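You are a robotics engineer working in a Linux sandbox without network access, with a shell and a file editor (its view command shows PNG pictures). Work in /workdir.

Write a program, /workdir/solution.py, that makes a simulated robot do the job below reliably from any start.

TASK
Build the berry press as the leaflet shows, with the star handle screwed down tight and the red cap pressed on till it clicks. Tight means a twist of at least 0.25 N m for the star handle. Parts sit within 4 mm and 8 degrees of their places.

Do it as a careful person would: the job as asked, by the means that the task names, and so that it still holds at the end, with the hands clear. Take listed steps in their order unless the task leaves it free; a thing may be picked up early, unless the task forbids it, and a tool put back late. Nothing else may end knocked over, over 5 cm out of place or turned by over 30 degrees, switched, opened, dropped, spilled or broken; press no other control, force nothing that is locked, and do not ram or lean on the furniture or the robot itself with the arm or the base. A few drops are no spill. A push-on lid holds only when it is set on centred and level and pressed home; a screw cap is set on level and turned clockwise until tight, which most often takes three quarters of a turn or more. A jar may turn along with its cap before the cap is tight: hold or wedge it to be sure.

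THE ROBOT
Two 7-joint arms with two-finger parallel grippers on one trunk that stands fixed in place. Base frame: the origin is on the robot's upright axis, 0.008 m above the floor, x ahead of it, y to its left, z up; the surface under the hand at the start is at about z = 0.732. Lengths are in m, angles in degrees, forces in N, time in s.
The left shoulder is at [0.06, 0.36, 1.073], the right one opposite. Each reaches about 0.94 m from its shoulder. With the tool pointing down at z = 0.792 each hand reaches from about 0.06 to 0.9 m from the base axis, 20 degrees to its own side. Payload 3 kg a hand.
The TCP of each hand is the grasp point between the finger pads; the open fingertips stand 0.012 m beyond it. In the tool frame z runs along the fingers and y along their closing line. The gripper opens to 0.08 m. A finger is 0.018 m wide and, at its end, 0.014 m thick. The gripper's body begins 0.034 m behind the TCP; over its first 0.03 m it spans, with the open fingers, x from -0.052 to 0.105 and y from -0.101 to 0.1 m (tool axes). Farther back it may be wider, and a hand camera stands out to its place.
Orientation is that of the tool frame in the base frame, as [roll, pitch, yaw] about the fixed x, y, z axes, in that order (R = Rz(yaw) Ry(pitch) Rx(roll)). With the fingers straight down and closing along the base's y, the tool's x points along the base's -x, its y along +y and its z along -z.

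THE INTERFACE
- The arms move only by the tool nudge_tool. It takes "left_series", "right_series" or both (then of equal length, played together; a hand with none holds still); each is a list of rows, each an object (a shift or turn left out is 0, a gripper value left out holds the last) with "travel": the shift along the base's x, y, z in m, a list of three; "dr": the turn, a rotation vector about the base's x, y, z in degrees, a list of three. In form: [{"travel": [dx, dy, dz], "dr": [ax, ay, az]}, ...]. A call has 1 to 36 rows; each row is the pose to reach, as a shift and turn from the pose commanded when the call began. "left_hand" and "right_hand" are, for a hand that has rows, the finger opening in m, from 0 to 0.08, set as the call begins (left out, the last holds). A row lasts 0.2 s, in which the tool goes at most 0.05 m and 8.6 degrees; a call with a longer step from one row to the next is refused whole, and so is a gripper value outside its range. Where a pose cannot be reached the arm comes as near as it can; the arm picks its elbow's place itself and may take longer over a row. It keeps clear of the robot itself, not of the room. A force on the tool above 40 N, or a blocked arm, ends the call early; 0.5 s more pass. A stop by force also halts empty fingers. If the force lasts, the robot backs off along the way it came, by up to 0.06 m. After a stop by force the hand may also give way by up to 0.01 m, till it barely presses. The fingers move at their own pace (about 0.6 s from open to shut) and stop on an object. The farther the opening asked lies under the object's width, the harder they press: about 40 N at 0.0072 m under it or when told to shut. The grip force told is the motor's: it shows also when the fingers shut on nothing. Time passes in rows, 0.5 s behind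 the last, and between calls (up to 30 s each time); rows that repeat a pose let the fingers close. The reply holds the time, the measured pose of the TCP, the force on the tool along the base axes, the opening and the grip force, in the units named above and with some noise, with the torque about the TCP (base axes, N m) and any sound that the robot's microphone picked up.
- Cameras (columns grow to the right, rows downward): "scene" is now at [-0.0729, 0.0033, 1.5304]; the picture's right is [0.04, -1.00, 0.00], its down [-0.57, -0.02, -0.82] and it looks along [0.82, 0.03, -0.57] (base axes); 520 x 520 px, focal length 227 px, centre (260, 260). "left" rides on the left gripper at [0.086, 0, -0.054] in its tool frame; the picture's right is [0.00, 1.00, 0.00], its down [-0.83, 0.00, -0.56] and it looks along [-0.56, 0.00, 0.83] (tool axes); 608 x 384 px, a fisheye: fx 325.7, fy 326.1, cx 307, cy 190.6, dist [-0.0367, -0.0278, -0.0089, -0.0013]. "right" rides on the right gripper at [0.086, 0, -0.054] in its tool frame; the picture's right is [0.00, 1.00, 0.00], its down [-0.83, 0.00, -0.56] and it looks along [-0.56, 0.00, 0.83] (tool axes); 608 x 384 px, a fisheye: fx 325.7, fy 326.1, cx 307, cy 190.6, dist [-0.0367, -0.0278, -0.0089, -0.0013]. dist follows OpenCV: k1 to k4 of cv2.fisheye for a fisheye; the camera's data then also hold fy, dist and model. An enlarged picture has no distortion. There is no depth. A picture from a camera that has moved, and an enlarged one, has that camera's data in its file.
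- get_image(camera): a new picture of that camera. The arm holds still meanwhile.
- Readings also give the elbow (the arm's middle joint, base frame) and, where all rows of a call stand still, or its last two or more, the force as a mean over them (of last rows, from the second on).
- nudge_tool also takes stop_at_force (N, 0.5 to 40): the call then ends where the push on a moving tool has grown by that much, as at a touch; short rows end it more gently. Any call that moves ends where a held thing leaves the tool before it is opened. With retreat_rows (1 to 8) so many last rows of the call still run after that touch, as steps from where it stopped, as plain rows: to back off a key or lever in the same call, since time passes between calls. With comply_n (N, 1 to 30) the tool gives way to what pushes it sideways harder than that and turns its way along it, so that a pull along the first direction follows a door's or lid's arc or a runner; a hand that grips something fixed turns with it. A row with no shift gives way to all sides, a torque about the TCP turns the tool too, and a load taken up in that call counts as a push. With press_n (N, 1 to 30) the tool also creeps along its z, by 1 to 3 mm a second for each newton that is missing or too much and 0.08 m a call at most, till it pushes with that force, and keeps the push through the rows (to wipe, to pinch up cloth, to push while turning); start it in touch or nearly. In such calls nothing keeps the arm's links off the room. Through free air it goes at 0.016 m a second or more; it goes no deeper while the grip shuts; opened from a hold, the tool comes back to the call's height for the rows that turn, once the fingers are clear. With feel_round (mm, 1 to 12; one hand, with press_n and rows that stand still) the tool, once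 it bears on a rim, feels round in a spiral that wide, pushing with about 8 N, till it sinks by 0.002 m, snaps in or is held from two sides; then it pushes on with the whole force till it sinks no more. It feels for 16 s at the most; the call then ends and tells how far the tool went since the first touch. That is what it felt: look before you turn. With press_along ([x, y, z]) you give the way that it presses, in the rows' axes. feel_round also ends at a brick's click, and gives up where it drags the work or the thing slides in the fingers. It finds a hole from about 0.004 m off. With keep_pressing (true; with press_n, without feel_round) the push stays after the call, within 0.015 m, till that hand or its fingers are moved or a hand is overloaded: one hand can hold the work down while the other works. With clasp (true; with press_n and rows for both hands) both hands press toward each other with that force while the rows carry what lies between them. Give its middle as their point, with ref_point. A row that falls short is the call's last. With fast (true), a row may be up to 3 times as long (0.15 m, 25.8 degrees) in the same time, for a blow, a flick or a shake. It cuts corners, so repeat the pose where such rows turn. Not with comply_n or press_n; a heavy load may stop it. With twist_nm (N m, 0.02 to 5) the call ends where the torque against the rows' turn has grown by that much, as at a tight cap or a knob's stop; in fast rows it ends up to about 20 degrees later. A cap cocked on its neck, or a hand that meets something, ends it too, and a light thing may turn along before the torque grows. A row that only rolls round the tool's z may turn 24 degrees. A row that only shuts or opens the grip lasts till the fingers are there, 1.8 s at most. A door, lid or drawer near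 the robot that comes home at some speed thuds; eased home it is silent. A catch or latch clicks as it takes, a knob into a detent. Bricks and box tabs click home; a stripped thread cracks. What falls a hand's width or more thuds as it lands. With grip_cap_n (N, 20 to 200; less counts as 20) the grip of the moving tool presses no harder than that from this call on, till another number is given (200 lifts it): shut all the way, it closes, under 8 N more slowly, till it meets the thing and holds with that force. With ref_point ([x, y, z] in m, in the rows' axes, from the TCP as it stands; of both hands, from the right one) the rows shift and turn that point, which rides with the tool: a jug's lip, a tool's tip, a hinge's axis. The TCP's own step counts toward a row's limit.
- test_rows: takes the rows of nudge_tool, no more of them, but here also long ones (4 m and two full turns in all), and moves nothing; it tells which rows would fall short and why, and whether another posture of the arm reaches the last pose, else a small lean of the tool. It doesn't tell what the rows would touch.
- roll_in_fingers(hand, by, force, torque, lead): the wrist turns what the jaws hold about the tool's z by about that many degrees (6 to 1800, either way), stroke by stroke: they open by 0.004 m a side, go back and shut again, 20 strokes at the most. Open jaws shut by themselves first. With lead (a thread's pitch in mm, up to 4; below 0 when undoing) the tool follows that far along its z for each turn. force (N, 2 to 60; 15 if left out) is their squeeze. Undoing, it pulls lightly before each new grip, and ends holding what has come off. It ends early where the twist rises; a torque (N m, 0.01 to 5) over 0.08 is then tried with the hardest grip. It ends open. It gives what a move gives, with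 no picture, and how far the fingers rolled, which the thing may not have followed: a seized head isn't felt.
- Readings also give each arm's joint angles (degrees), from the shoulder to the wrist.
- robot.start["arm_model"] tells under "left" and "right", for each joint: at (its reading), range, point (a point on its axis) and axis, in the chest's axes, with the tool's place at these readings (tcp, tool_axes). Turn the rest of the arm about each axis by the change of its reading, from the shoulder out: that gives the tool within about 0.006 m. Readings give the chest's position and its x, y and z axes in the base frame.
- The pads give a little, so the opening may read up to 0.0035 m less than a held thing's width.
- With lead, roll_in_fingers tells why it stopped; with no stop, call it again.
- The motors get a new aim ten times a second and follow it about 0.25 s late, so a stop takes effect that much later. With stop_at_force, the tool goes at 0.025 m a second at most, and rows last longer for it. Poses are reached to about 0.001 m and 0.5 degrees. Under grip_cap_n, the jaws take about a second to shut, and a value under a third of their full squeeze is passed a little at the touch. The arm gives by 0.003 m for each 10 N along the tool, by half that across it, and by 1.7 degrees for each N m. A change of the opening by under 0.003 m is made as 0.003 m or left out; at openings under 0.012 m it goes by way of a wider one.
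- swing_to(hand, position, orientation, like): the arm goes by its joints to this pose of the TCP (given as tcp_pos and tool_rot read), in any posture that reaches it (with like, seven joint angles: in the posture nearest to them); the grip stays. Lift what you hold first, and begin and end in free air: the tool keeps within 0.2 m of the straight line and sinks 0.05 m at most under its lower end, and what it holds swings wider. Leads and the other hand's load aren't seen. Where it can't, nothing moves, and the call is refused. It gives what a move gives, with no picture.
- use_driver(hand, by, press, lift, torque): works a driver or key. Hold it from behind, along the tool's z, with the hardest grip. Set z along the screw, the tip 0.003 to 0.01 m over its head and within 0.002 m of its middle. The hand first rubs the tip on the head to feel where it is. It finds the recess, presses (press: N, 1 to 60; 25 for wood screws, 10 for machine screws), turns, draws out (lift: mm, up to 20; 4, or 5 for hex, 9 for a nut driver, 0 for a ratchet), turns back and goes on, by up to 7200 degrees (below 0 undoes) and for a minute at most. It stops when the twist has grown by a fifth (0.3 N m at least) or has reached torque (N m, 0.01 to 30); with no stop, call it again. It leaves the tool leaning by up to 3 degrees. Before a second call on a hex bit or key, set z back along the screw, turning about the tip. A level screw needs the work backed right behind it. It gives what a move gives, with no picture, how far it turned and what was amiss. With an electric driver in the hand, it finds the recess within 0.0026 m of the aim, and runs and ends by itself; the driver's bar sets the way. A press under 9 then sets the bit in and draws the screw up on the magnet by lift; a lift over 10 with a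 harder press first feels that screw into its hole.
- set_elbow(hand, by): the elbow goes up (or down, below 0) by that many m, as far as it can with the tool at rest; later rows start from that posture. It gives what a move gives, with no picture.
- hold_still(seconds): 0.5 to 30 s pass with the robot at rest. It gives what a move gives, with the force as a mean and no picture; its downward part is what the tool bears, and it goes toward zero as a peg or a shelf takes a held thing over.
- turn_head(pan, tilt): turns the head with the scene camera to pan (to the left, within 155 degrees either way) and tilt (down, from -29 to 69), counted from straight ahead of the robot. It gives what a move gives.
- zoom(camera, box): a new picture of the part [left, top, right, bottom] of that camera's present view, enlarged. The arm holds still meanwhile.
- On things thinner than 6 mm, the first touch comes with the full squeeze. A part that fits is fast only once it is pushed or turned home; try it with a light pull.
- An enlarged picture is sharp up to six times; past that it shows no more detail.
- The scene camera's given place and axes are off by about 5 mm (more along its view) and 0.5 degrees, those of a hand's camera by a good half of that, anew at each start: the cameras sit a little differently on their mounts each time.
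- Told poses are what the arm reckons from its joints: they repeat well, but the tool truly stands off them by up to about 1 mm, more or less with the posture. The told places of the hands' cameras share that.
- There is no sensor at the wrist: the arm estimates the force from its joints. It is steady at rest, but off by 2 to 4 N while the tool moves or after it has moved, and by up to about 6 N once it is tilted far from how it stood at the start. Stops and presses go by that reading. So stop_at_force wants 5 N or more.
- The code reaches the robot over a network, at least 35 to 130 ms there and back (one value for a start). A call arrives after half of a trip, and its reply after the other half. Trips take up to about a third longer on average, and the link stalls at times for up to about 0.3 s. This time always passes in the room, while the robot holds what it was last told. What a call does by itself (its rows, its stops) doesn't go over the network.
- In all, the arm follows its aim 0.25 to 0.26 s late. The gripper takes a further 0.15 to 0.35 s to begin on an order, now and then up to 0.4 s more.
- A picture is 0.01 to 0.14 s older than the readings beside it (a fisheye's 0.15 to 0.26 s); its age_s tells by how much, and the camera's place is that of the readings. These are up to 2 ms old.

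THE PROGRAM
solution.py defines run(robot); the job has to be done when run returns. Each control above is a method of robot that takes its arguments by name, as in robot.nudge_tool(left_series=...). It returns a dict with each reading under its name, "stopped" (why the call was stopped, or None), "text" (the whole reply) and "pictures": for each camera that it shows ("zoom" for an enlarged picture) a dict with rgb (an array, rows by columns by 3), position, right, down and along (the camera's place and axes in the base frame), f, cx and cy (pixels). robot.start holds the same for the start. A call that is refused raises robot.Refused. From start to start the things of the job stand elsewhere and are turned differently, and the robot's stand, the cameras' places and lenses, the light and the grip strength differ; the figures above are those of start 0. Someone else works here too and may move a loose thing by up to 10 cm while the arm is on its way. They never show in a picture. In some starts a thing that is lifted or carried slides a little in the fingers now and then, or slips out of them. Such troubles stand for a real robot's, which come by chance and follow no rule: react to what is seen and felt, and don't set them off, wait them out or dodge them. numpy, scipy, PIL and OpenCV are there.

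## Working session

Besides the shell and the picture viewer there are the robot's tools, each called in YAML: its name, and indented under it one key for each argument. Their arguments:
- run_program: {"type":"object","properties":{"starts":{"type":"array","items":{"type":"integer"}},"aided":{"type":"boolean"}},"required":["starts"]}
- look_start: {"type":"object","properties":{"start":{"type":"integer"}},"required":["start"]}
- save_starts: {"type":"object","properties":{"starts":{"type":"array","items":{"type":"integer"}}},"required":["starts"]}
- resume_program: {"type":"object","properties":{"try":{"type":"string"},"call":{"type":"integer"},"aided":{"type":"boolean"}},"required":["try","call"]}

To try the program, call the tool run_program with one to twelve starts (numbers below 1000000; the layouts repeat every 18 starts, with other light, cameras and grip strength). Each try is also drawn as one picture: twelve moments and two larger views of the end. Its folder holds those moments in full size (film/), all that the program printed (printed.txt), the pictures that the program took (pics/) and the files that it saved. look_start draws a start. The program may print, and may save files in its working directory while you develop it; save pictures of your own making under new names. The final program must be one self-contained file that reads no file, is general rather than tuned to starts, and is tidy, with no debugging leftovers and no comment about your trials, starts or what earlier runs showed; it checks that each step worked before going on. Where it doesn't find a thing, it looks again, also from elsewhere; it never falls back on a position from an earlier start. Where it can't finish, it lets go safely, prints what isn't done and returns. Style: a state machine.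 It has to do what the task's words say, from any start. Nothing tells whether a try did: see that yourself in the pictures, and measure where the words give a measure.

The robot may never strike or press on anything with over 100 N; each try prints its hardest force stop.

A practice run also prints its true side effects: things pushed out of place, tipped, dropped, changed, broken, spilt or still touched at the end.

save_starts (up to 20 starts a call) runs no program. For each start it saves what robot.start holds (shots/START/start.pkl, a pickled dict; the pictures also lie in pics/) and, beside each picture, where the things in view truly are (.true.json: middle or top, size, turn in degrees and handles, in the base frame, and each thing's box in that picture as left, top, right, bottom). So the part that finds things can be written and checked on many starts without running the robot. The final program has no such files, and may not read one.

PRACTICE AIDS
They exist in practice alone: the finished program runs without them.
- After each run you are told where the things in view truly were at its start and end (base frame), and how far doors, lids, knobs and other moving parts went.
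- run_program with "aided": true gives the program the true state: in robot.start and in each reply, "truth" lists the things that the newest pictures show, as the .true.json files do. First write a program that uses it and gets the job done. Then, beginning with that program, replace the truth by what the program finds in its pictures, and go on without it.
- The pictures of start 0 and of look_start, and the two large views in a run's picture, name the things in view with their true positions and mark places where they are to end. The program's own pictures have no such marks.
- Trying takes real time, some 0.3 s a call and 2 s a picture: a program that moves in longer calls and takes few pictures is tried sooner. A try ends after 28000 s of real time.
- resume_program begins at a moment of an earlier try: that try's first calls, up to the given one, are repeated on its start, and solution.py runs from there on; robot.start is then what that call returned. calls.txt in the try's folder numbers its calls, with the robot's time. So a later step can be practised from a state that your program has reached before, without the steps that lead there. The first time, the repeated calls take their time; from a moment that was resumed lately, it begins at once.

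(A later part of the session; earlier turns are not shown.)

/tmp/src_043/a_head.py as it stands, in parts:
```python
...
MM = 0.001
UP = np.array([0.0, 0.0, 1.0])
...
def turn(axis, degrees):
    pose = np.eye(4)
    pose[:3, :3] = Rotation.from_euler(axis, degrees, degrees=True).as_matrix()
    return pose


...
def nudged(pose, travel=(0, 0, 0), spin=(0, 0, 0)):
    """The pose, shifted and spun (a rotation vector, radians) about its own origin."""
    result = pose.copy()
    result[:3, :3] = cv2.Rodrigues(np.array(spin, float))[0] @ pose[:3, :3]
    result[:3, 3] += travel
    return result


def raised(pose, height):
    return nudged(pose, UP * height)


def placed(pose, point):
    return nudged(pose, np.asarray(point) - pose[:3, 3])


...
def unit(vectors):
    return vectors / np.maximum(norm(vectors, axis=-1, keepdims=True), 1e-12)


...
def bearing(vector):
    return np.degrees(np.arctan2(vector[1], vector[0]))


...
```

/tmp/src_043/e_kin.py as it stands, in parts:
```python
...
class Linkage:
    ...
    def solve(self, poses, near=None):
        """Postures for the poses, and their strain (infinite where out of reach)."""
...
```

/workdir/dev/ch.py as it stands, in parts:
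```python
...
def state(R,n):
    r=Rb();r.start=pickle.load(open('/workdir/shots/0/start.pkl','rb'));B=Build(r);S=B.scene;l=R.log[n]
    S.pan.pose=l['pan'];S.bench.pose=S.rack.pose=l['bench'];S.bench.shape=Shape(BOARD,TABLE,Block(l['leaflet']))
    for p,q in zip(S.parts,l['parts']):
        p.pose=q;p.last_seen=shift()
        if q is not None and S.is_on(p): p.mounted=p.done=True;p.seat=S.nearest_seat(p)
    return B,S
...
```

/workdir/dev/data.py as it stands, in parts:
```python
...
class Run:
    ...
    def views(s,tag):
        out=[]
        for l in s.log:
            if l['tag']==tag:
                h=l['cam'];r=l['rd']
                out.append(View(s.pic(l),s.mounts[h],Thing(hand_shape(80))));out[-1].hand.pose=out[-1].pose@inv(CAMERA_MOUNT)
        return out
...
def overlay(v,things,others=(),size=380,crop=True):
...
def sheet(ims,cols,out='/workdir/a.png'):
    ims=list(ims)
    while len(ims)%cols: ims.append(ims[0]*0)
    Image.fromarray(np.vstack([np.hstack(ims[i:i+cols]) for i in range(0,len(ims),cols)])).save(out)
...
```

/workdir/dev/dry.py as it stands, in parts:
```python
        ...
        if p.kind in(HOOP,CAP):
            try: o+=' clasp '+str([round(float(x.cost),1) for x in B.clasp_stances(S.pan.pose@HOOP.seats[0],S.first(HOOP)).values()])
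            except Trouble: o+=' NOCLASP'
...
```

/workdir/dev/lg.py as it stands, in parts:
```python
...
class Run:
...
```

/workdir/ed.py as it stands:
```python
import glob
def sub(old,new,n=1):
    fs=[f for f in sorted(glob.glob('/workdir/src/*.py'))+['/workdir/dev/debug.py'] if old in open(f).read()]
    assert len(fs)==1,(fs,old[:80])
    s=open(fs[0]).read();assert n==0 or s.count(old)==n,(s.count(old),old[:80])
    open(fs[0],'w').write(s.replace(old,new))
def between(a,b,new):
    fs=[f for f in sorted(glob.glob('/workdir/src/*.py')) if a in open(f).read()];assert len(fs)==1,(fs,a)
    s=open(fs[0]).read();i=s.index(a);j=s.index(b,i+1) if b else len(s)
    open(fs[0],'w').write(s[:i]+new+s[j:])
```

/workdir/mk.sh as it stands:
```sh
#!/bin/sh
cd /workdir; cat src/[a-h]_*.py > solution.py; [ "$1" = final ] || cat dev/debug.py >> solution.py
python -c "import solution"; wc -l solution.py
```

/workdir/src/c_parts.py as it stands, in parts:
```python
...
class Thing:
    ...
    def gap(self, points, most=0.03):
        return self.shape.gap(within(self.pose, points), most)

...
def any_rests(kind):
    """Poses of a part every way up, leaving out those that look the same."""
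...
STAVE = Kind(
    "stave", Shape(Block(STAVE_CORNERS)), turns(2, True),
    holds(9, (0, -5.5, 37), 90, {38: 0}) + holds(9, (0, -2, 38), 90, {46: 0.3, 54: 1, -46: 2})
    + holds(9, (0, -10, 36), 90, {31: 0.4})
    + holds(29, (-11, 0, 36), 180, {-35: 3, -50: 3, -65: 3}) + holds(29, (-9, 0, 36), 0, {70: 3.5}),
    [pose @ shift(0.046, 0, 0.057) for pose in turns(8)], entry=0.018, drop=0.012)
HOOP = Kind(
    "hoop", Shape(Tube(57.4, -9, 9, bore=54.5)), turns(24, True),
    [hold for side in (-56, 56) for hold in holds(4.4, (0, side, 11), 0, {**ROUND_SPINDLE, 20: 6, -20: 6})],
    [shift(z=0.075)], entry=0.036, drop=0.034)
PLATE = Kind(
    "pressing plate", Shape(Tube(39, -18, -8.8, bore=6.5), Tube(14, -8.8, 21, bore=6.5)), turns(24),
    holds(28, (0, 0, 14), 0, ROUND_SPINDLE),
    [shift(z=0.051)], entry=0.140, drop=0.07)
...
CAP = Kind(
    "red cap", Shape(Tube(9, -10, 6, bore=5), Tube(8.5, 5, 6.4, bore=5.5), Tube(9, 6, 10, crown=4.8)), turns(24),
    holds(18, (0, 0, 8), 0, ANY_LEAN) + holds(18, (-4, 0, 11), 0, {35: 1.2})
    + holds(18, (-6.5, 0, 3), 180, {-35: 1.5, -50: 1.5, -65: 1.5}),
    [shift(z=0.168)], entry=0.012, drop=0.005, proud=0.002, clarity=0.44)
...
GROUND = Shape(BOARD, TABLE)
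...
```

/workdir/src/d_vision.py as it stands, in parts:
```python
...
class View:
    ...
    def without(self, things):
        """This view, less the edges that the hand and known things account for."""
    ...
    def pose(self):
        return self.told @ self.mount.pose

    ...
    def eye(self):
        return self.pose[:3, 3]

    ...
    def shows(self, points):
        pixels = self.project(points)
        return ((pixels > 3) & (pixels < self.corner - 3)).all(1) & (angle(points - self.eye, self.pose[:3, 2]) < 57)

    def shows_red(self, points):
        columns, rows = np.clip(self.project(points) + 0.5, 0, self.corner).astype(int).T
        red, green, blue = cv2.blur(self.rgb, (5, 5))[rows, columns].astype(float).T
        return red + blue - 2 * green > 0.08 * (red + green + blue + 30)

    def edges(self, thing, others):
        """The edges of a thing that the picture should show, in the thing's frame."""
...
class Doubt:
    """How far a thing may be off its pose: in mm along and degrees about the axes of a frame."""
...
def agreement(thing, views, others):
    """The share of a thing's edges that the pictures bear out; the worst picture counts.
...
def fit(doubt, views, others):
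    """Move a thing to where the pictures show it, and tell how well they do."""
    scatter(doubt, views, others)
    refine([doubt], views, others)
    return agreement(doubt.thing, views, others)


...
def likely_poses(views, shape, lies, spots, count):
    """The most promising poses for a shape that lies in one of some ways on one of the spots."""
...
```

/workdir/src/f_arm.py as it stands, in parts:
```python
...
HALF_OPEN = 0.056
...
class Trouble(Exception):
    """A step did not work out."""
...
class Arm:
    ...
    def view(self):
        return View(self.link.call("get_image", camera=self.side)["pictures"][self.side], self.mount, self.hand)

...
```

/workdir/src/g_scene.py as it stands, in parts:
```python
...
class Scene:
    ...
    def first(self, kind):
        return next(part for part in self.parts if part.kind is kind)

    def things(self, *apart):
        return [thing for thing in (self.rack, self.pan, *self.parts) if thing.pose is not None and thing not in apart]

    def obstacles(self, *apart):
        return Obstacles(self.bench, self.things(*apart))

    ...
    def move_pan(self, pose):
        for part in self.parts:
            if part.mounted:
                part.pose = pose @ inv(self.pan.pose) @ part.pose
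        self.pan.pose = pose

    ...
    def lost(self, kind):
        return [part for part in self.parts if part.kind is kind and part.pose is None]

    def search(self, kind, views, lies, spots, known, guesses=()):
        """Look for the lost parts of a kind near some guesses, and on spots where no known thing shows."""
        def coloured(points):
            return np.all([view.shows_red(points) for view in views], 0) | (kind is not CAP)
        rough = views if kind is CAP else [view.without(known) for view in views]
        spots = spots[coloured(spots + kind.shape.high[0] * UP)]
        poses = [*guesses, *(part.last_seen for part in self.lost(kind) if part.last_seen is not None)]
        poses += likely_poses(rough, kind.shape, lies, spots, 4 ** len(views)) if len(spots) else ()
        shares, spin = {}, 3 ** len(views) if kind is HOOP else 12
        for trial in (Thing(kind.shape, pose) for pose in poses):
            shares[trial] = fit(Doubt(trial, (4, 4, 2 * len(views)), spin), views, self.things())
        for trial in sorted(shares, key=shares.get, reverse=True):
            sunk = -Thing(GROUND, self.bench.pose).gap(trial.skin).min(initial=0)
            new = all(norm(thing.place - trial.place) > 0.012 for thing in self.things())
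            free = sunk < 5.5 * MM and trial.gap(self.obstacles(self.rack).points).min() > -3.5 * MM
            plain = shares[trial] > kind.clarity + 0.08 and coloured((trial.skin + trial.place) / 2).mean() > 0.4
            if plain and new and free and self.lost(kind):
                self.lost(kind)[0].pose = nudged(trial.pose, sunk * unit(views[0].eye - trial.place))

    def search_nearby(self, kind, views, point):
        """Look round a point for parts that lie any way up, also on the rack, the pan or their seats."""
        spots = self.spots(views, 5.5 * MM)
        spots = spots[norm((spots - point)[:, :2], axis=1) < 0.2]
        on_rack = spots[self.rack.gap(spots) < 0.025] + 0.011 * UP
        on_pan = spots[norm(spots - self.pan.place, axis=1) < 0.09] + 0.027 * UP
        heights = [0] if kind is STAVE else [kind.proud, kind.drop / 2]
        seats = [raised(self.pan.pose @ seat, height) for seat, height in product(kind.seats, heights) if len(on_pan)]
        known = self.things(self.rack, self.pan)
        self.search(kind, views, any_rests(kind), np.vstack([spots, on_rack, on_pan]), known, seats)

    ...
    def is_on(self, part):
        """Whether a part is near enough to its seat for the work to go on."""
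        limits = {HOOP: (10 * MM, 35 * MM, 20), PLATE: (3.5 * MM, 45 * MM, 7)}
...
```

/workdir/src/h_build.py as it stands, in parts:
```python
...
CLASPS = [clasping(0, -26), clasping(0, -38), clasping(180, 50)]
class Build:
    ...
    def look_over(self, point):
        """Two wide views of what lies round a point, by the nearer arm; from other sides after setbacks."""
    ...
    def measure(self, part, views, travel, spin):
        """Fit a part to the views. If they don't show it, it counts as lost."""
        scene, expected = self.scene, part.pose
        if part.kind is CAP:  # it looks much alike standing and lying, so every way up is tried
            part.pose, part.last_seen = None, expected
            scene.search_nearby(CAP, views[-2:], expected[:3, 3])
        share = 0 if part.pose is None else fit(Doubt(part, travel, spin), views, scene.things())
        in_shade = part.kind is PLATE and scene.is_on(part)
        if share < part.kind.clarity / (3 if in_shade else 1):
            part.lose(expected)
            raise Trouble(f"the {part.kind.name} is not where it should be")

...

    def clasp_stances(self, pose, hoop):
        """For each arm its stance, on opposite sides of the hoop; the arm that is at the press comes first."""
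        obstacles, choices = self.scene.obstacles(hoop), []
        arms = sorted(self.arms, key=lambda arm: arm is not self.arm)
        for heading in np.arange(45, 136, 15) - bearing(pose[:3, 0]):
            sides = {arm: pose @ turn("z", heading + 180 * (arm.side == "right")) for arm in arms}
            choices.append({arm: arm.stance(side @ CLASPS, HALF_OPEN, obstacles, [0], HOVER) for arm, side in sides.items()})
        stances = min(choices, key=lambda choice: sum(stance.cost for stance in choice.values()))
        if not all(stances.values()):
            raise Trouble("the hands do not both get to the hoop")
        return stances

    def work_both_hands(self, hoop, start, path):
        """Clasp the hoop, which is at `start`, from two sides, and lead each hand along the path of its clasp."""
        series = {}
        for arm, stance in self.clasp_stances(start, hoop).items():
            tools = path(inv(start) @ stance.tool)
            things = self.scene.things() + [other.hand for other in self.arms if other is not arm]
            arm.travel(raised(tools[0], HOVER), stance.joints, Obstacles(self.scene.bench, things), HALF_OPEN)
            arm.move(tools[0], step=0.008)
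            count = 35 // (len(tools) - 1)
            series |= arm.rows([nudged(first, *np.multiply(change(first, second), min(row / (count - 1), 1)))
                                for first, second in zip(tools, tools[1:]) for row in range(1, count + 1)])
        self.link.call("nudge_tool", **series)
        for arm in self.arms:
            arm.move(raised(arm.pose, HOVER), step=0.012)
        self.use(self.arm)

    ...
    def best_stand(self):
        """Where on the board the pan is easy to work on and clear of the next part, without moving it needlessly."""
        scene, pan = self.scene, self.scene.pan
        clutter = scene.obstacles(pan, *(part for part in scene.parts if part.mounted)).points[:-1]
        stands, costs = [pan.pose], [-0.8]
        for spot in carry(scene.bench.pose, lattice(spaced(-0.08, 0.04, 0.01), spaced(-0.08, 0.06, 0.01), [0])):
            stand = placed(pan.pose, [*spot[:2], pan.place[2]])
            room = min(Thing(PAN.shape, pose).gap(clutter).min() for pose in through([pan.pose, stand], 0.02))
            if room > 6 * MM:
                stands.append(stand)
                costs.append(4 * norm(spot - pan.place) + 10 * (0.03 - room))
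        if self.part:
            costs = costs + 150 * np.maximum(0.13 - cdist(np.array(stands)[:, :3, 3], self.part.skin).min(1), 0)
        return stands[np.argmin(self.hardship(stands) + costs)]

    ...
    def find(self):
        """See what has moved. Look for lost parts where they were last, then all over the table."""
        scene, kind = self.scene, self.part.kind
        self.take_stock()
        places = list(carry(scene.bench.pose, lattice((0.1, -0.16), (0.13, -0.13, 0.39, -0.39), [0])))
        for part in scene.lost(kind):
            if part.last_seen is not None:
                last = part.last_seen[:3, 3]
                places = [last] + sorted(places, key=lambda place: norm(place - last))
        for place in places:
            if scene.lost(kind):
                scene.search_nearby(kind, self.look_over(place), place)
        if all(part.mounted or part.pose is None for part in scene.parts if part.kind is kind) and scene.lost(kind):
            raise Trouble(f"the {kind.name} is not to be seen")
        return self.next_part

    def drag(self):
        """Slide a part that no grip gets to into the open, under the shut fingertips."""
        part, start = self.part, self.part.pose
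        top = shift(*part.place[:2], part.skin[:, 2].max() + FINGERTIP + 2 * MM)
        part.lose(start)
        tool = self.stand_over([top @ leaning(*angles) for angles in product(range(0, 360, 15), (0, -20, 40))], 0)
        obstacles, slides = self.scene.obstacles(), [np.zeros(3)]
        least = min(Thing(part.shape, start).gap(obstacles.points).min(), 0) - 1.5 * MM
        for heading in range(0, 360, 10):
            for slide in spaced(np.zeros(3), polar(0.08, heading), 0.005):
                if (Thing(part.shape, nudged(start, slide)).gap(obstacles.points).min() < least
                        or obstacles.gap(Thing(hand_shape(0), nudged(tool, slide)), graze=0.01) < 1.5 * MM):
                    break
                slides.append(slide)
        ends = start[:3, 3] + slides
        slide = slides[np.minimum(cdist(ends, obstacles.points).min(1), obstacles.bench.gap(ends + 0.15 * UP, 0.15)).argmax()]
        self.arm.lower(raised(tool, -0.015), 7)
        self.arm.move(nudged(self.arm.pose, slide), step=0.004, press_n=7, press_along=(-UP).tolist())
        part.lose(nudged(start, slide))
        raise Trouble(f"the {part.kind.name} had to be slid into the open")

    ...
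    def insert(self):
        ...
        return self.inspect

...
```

View /workdir/a.png

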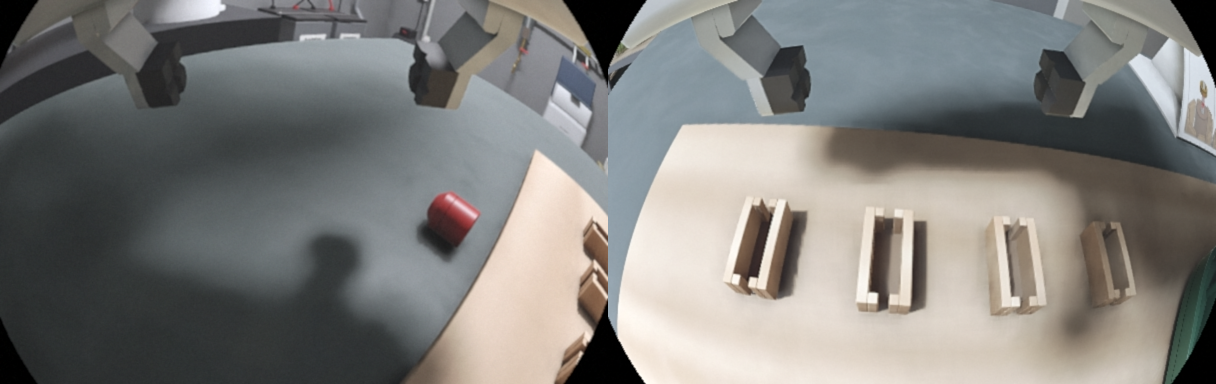

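```bash
cd /workdir; export OMP_NUM_THREADS=1 OPENBLAS_NUM_THREADS=1; cat > /tmp/a.py <<'E'
import sys;sys.path.insert(0,'dev')
from ch import *
R=Run('045_start22')
F=[f for f in R.fits if f['state']=='find' and f['name']=='stave' and len(f['views'])==2]
true=max((f for f in F if f['n']==260),key=lambda f:f['q'])['pose'];ims=[]
for n in sorted({f['n'] for f in F}):
    f=max((f for f in F if f['n']==n),key=lambda f:f['q']);B,S=state(R,n);V=[R.view(k) for k in f['views']];t=Thing(STAVE.shape,true)
    print(n,f"best {f['q']:.2f}",S.bench.gap(f['pose'][None,:3,3]),'true',[(len(v.edges(t,S.things())),round(float(agreement(t,[v],S.things())),2)) for v in V],[f for f in F if f['n']==n][0]['start'][:3,3],true[:3,3])
    if n in(F[0]['n'],260): ims+=[overlay(v,[t,Thing(STAVE.shape,f['pose'])],S.things(),600,False)[100:500] for v in V]
sheet(ims,2)
E
python /tmp/a.py
```

```text
120 best 0.56 [0.03] true [(158, 0.53), (141, 0.61)] [ 0.74 -0.07  0.8 ] [0.79 0.06 0.76]
128 best 0.64 [0.03] true [(157, 0.66), (89, 0.78)] [ 0.74 -0.07  0.8 ] [0.79 0.06 0.76]
136 best 0.39 [0.01] true [(116, 0.43), (144, 0.74)] [ 0.74 -0.07  0.8 ] [0.79 0.06 0.76]
145 best 0.45 [0.03] true [(70, 0.65), (77, 0.67)] [ 0.74 -0.07  0.8 ] [0.79 0.06 0.76]
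151 best 0.69 [0.01] true [(0, 0.0), (148, 0.57)] [ 0.74 -0.07  0.8 ] [0.79 0.06 0.76]
175 best 0.59 [0.01] true [(0, 0.0), (31, 0.2)] [ 0.95 -0.35  0.78] [0.79 0.06 0.76]
181 best 0.65 [0.02] true [(0, 0.0), (0, 0.0)] [ 0.95 -0.35  0.78] [0.79 0.06 0.76]
187 best 0.67 [0.01] true [(0, 0.0), (149, 0.42)] [ 0.74 -0.07  0.8 ] [0.79 0.06 0.76]
213 best 0.55 [0.01] true [(39, 0.52), (135, 0.29)] [ 0.95 -0.35  0.78] [0.79 0.06 0.76]
221 best 0.48 [0.01] true [(0, 0.0), (38, 0.45)] [ 0.95 -0.35  0.78] [0.79 0.06 0.76]
229 best 0.49 [0.01] true [(148, 0.39), (141, 0.47)] [ 0.74 -0.07  0.8 ] [0.79 0.06 0.76]
237 best 0.47 [0.01] true [(0, 0.0), (0, 0.0)] [ 0.95 -0.35  0.78] [0.79 0.06 0.76]
245 best 0.60 [0.03] true [(71, 0.38), (113, 0.5)] [ 0.74 -0.07  0.8 ] [0.79 0.06 0.76]
254 best 0.59 [0.02] true [(148, 0.77), (146, 0.77)] [ 0.74 -0.07  0.8 ] [0.79 0.06 0.76]
260 best 0.82 [0.02] true [(147, 0.82), (134, 0.86)] [ 0.74 -0.07  0.8 ] [0.79 0.06 0.76]
372 best 0.87 [0.03] true [(145, 0.0), (143, 0.04)] [ 0.74 -0.07  0.8 ] [0.79 0.06 0.76]
```

View /workdir/a.png

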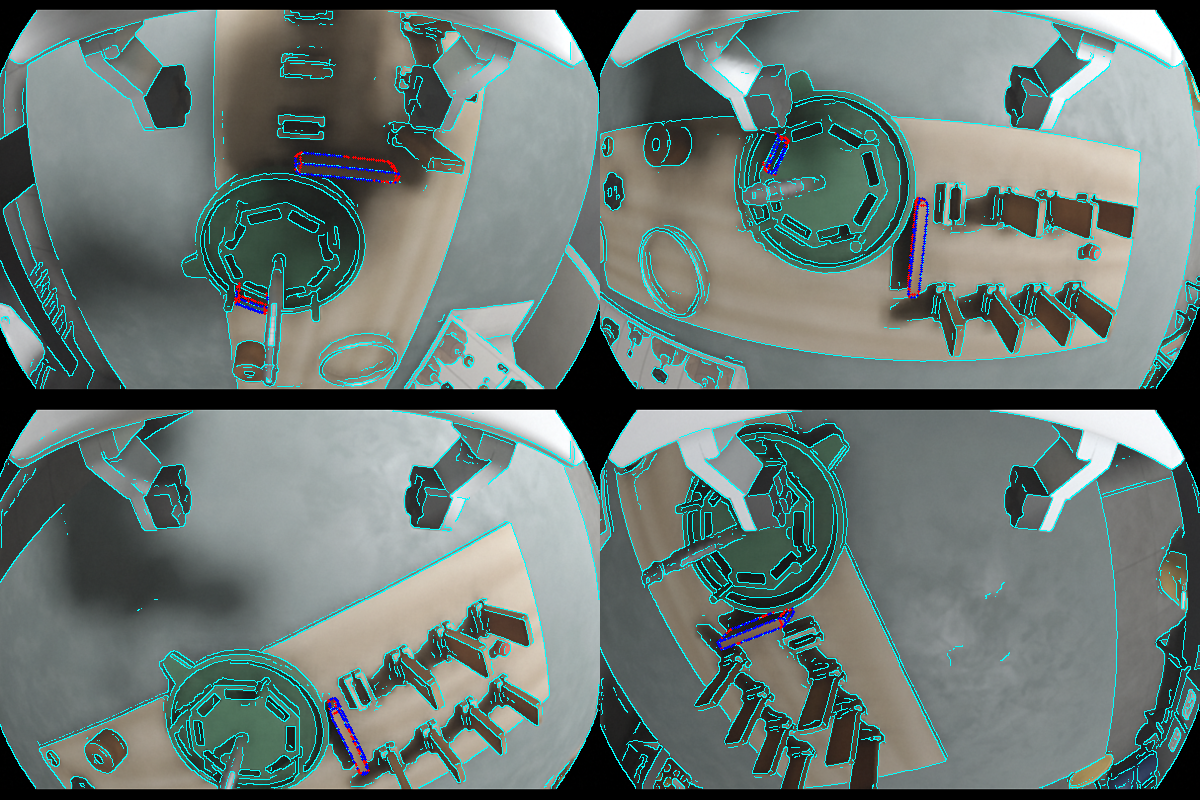

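```bash
cd /workdir; export OMP_NUM_THREADS=1 OPENBLAS_NUM_THREADS=1; grep -B5 -A16 -E '^settle: ' runs/045_start16/printed.txt -h | sed 's/ *$//' | cut -c1-170; cat > /tmp/a.py <<'E'
import sys;sys.path.insert(0,'dev')
from ch import *
R=Run('045_start16')
f=[f for f in R.fits if f['state']=='inspect' and f['name']=='hoop'][0];B,S=state(R,f['n']);hoop=S.first(HOOP);hoop.pose=f['pose']
seat=S.pan.pose@HOOP.seats[0];pose=nudged(placed(seat,hoop.place),spin=np.cross(UP,hoop.pose[:3,2])*np.sign(hoop.pose[2,2]));O=S.obstacles(hoop)
for h in np.arange(30,151,15):
  o=[]
  for arm in B.arms:
    T=pose@turn('z',h-bearing(pose[:3,0])+180*(arm.side=='right'))@CLASPS;J,s=arm.linkage.solve(T);s2=arm.linkage.solve([raised(t,.05) for t in T])[1]
    o.append([f"{max(a,b):.1f}/{arm.gap(O,t,j,HALF_OPEN)*1000:.0f}" for t,j,a,b in zip(T,J,s,s2)])
  print(h,o)
E
python /tmp/a.py
```

```text
      #298 fit pan v2 q0.78 moved [-0.4  0.3 -0.1] [ 0.   0.  -0.5] tilt 0/0 err [ 0.3 -1.1  0.9]
      #298 fit pan v2 q0.63 moved [-0.5  0.2 -0.1] [0.  0.  0.8] tilt 0/0 err [ 1.2 -5.5  0.9]
      #298 fit hoop v2 q0.94 moved [-0.8  6.4 10.4] [-4.2 -1.6  0. ] tilt 4/5 err [-0.3 -1.4  0.7]
      misfit [ 6.3 20.8  4.4] hoop d7@178 z96 t5 | -4 -5 -3 -0 -0 -0 -2 -3
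496.1 # 298 SETTLE hoop r [ 17  29  -6 103  44  70  48] w 0.0795 cpu 71
settle: the hands do not both get to the hoop
496.1 # 298 RECOVER hoop r [ 17  29  -6 103  44  70  48] w 0.0795 cpu 71
502.6 # 300 FIND hoop r [ 17  24  -6 103  42  74  51] w 0.0795 cpu 71
506.8 # 313 SETTLE hoop r [  2 -31 -21 147 -12  62 -11] w 0.0795 cpu 74
      #330 fit pan v2 q0.75 moved [ 1.1 -0.2 -0.1] [-0.  0. -0.] tilt 0/0 err [-0.3 -0.3  0.7]
      #330 fit pan v2 q0.53 moved [ 1.2 -0.2 -0.1] [-0.   0.  -2.9] tilt 0/0 err [0.6 4.4 0.7]
      #330 fit pan v2 q0.75 moved [ 1.2 -0.2 -0.1] [-0.  0. -0.] tilt 0/0 err [-0.2 -0.3  0.7]
      #330 fit pan v2 q0.56 moved [ 1.2 -0.2 -0.1] [-0.   0.  -2.4] tilt 0/0 err [ 0.5 -3.9  0.7]
      #330 fit hoop v2 q0.89 moved [ 3.2  1.3 -8.6] [1.  1.6 0. ] tilt 2/2 err [-0.1 -0.5  0.2]
      misfit [3.4 1.6 1.9] hoop d3@116 z77 t2 | -2 -3 -3 -0 -0 -3 -2 -3
      #347 fit pan v2 q0.80 moved [ 0.1 -0.2  0.1] [-0.  0.  0.] tilt 0/0 err [-0.2 -0.5  0.7]
      #347 fit pan v2 q0.79 moved [ 0.1 -0.3  0.1] [-0.   0.  19.9] tilt 0/0 err [-0.1 -0.5  0.7]
      #347 fit pan v2 q0.80 moved [ 0.1 -0.3  0.1] [-0.   0.   0.1] tilt 0/0 err [-0.1 -0.6  0.8]
      #347 fit pan v2 q0.60 moved [ 0.1 -0.3 -0. ] [-0.   0.  -3.7] tilt 0/0 err [ 0.5 -4.   0.7]
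      #347 fit hoop v2 q0.89 moved [ 0.6 -0.4 -8.4] [ 0.2  1.4 -0. ] tilt 1/2 err [ 0.4 -0.4  1.5]
      misfit [0.7 1.8 1.4] hoop d0@359 z76 t2 | -1 -2 -3 -0 -0 -2 -3 0
585.7 # 347 APPROACH pressing plate r [  22   48   -7   70   32   72 -116] w 0.0795 cpu 82
30 [['1.8/5', 'inf/5', 'inf/5'], ['0.4/2', '1.3/2', 'inf/2']]
45 [['0.5/6', '1.0/6', 'inf/7'], ['0.3/1', '1.0/1', 'inf/1']]
60 [['0.3/8', '0.4/7', '0.5/8'], ['0.3/1', '0.7/1', '1.5/1']]
75 [['0.2/9', '0.3/9', '0.4/9'], ['0.2/1', '0.4/0', '0.7/0']]
90 [['0.2/7', '0.3/8', '0.6/7'], ['0.1/-0', '0.2/-0', '0.3/-1']]
105 [['0.3/9', '0.6/8', '1.0/8'], ['0.1/1', '0.2/1', '0.3/1']]
120 [['0.3/10', '0.9/9', '2.6/9'], ['0.1/1', '0.2/1', '0.3/1']]
135 [['0.4/7', '1.2/7', 'inf/7'], ['0.2/0', '0.4/0', '0.9/0']]
150 [['0.4/8', '1.3/8', 'inf/8'], ['0.6/0', '2.1/0', 'inf/0']]
```

```bash
cd /workdir; export OMP_NUM_THREADS=1 OPENBLAS_NUM_THREADS=1; cat > /tmp/e.py <<'E'
from ed import *
sub("> 0.08 * (red + green + blue + 30)","> 0.09 * (red + green + blue + 30)")
sub('''    def clasp_stances(self, pose, hoop):''','''    def clasp_stances(self, pose):''')
sub("self.clasp_stances(start, hoop)","self.clasp_stances(start)")
sub("obstacles, choices = self.scene.obstacles(hoop), []","obstacles, choices = self.scene.obstacles(*self.scene.mounted()), []")
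sub("scene.obstacles(pan, *(part for part in scene.parts if part.mounted)).points","scene.obstacles(pan, *scene.mounted()).points")
sub('''    def things(self, *apart):''','''    def mounted(self):
        return [part for part in self.parts if part.mounted]

    def things(self, *apart):''')
sub('''        for part in self.parts:
            if part.mounted:
                part.pose = pose @ inv(self.pan.pose) @ part.pose''','''        for part in self.mounted():
            part.pose = pose @ inv(self.pan.pose) @ part.pose''')
sub('''        in_shade = part.kind is PLATE and scene.is_on(part)
        if share < part.kind.clarity / (3 if in_shade else 1):''','''        seated = share and scene.is_on(part)
        in_shade = seated and part.kind is PLATE
        if share < part.kind.clarity * (0.33 if in_shade else 1 if seated else 0.8):''')
between('    def search(self, kind','    def search_nearby','''    def is_credible(self, kind, trial, views):
        """Whether a part can be where it seems to be. The leaflet's print may look like anything."""
        rays = [(view.eye, trial.place - view.eye) for view in views]
        behind = np.array([eye + ray * (self.bench.place[2] + MM - eye[2]) / ray[2] for eye, ray in rays])
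        return (all(norm(thing.place - trial.place) > 0.012 for thing in self.things())
                and trial.gap(self.obstacles(self.rack).points).min() > -3.5 * MM
                and (self.bench.gap(behind).min() > 0 or self.bench.gap(trial.skin + 0.03 * UP).min() > 0.02)
                and (kind is not CAP or all(view.shows_red((trial.skin + trial.place) / 2).mean() > 0.4 for view in views)))

    def search(self, kind, views, lies, spots, known, guesses=()):
        """Look for the lost parts of a kind near some guesses, and on spots where no known thing shows.

        Gives the hunches that were too weak to go by, with their shares.
        """
        if kind is CAP:
            rough, spots = views, spots[np.all([view.shows_red(spots + 9 * MM * UP) for view in views], 0)]
        else:
            rough = [view.without(known) for view in views]
        poses = [*guesses, *(part.last_seen for part in self.lost(kind) if part.last_seen is not None)]
        poses += likely_poses(rough, kind.shape, lies, spots, 4 ** len(views)) if len(spots) else ()
        shares, hunches, spin = {}, {}, 3 ** len(views) if kind is HOOP else 12
        for trial in (Thing(kind.shape, pose) for pose in poses):
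            shares[trial] = fit(Doubt(trial, (4, 4, 2 * len(views)), spin), views, self.things())
        for trial in sorted(shares, key=shares.get, reverse=True):
            sunk = -Thing(GROUND, self.bench.pose).gap(trial.skin).min(initial=0)
            if self.lost(kind) and sunk < 5.5 * MM and self.is_credible(kind, trial, views):
                trial.pose = nudged(trial.pose, sunk * unit(views[0].eye - trial.place))
                if shares[trial] > kind.clarity + 0.08:
                    self.lost(kind)[0].pose = trial.pose
                elif shares[trial] > 0.85 * kind.clarity:
                    hunches[trial] = shares[trial]
        return hunches

''')
sub("        self.search(kind, views, any_rests(kind)","        return self.search(kind, views, any_rests(kind)")
between('''        for place in places:
            if scene.lost(kind):''','    def drag(self)','''        hunches = {}
        for place in places:
            if scene.lost(kind):
                hunches |= scene.search_nearby(kind, self.look_over(place), place)
        if all(part.mounted or part.pose is None for part in scene.parts if part.kind is kind) and scene.lost(kind):
            if not hunches or self.setbacks < 2:
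                raise Trouble(f"the {kind.name} is not to be seen")
            scene.lost(kind)[0].pose = max(hunches, key=hunches.get).pose
        return self.next_part

''')
E
PYTHONPATH=. python /tmp/e.py; sed -i 's/,S.first(HOOP)).values/).values/' dev/dry.py; ./mk.sh; cat > /tmp/a.py <<'E'
import sys;sys.path.insert(0,'dev')
from ch import *
R=Run('045_start22')
F=[f for f in R.fits if f['state']=='find' and f['name']=='stave' and len(f['views'])==2 and f['q']>.6]
for f in F:
    n=f['n'];B,S=state(R,n);V=[R.view(k) for k in f['views']];t=Thing(STAVE.shape,f['pose'])
    print(n,f"{f['q']:.2f}",t.place,S.is_credible(STAVE,t,V))
E
python /tmp/a.py
```

```text
1843 solution.py
128 0.64 [ 0.71 -0.08  0.77] False
128 0.63 [ 0.72 -0.08  0.78] False
128 0.63 [ 0.73 -0.08  0.78] False
151 0.69 [ 0.95 -0.35  0.77] False
151 0.61 [ 0.96 -0.21  0.76] False
151 0.63 [ 0.95 -0.2   0.77] False
151 0.62 [ 0.96 -0.2   0.77] False
181 0.65 [ 0.94 -0.39  0.78] False
181 0.63 [ 0.94 -0.41  0.78] False
181 0.61 [ 0.95 -0.37  0.76] False
181 0.60 [ 0.95 -0.37  0.75] False
181 0.64 [ 0.94 -0.38  0.78] False
181 0.63 [ 0.94 -0.38  0.77] False
187 0.67 [ 0.95 -0.35  0.78] False
187 0.62 [ 0.96 -0.28  0.77] False
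187 0.60 [ 0.96 -0.26  0.77] False
187 0.62 [ 0.95 -0.36  0.78] False
187 0.62 [ 0.97 -0.2   0.78] False
245 0.60 [ 0.75 -0.02  0.77] True
260 0.79 [0.79 0.06 0.76] True
260 0.82 [0.79 0.06 0.76] True
372 0.87 [ 0.74 -0.07  0.8 ] False
372 0.80 [ 0.68 -0.04  0.8 ] False
372 0.68 [ 0.7  -0.07  0.8 ] False
372 0.71 [0.59 0.1  0.75] True
372 0.77 [0.59 0.1  0.75] True
372 0.80 [0.59 0.1  0.75] True
372 0.66 [0.59 0.1  0.75] True
```

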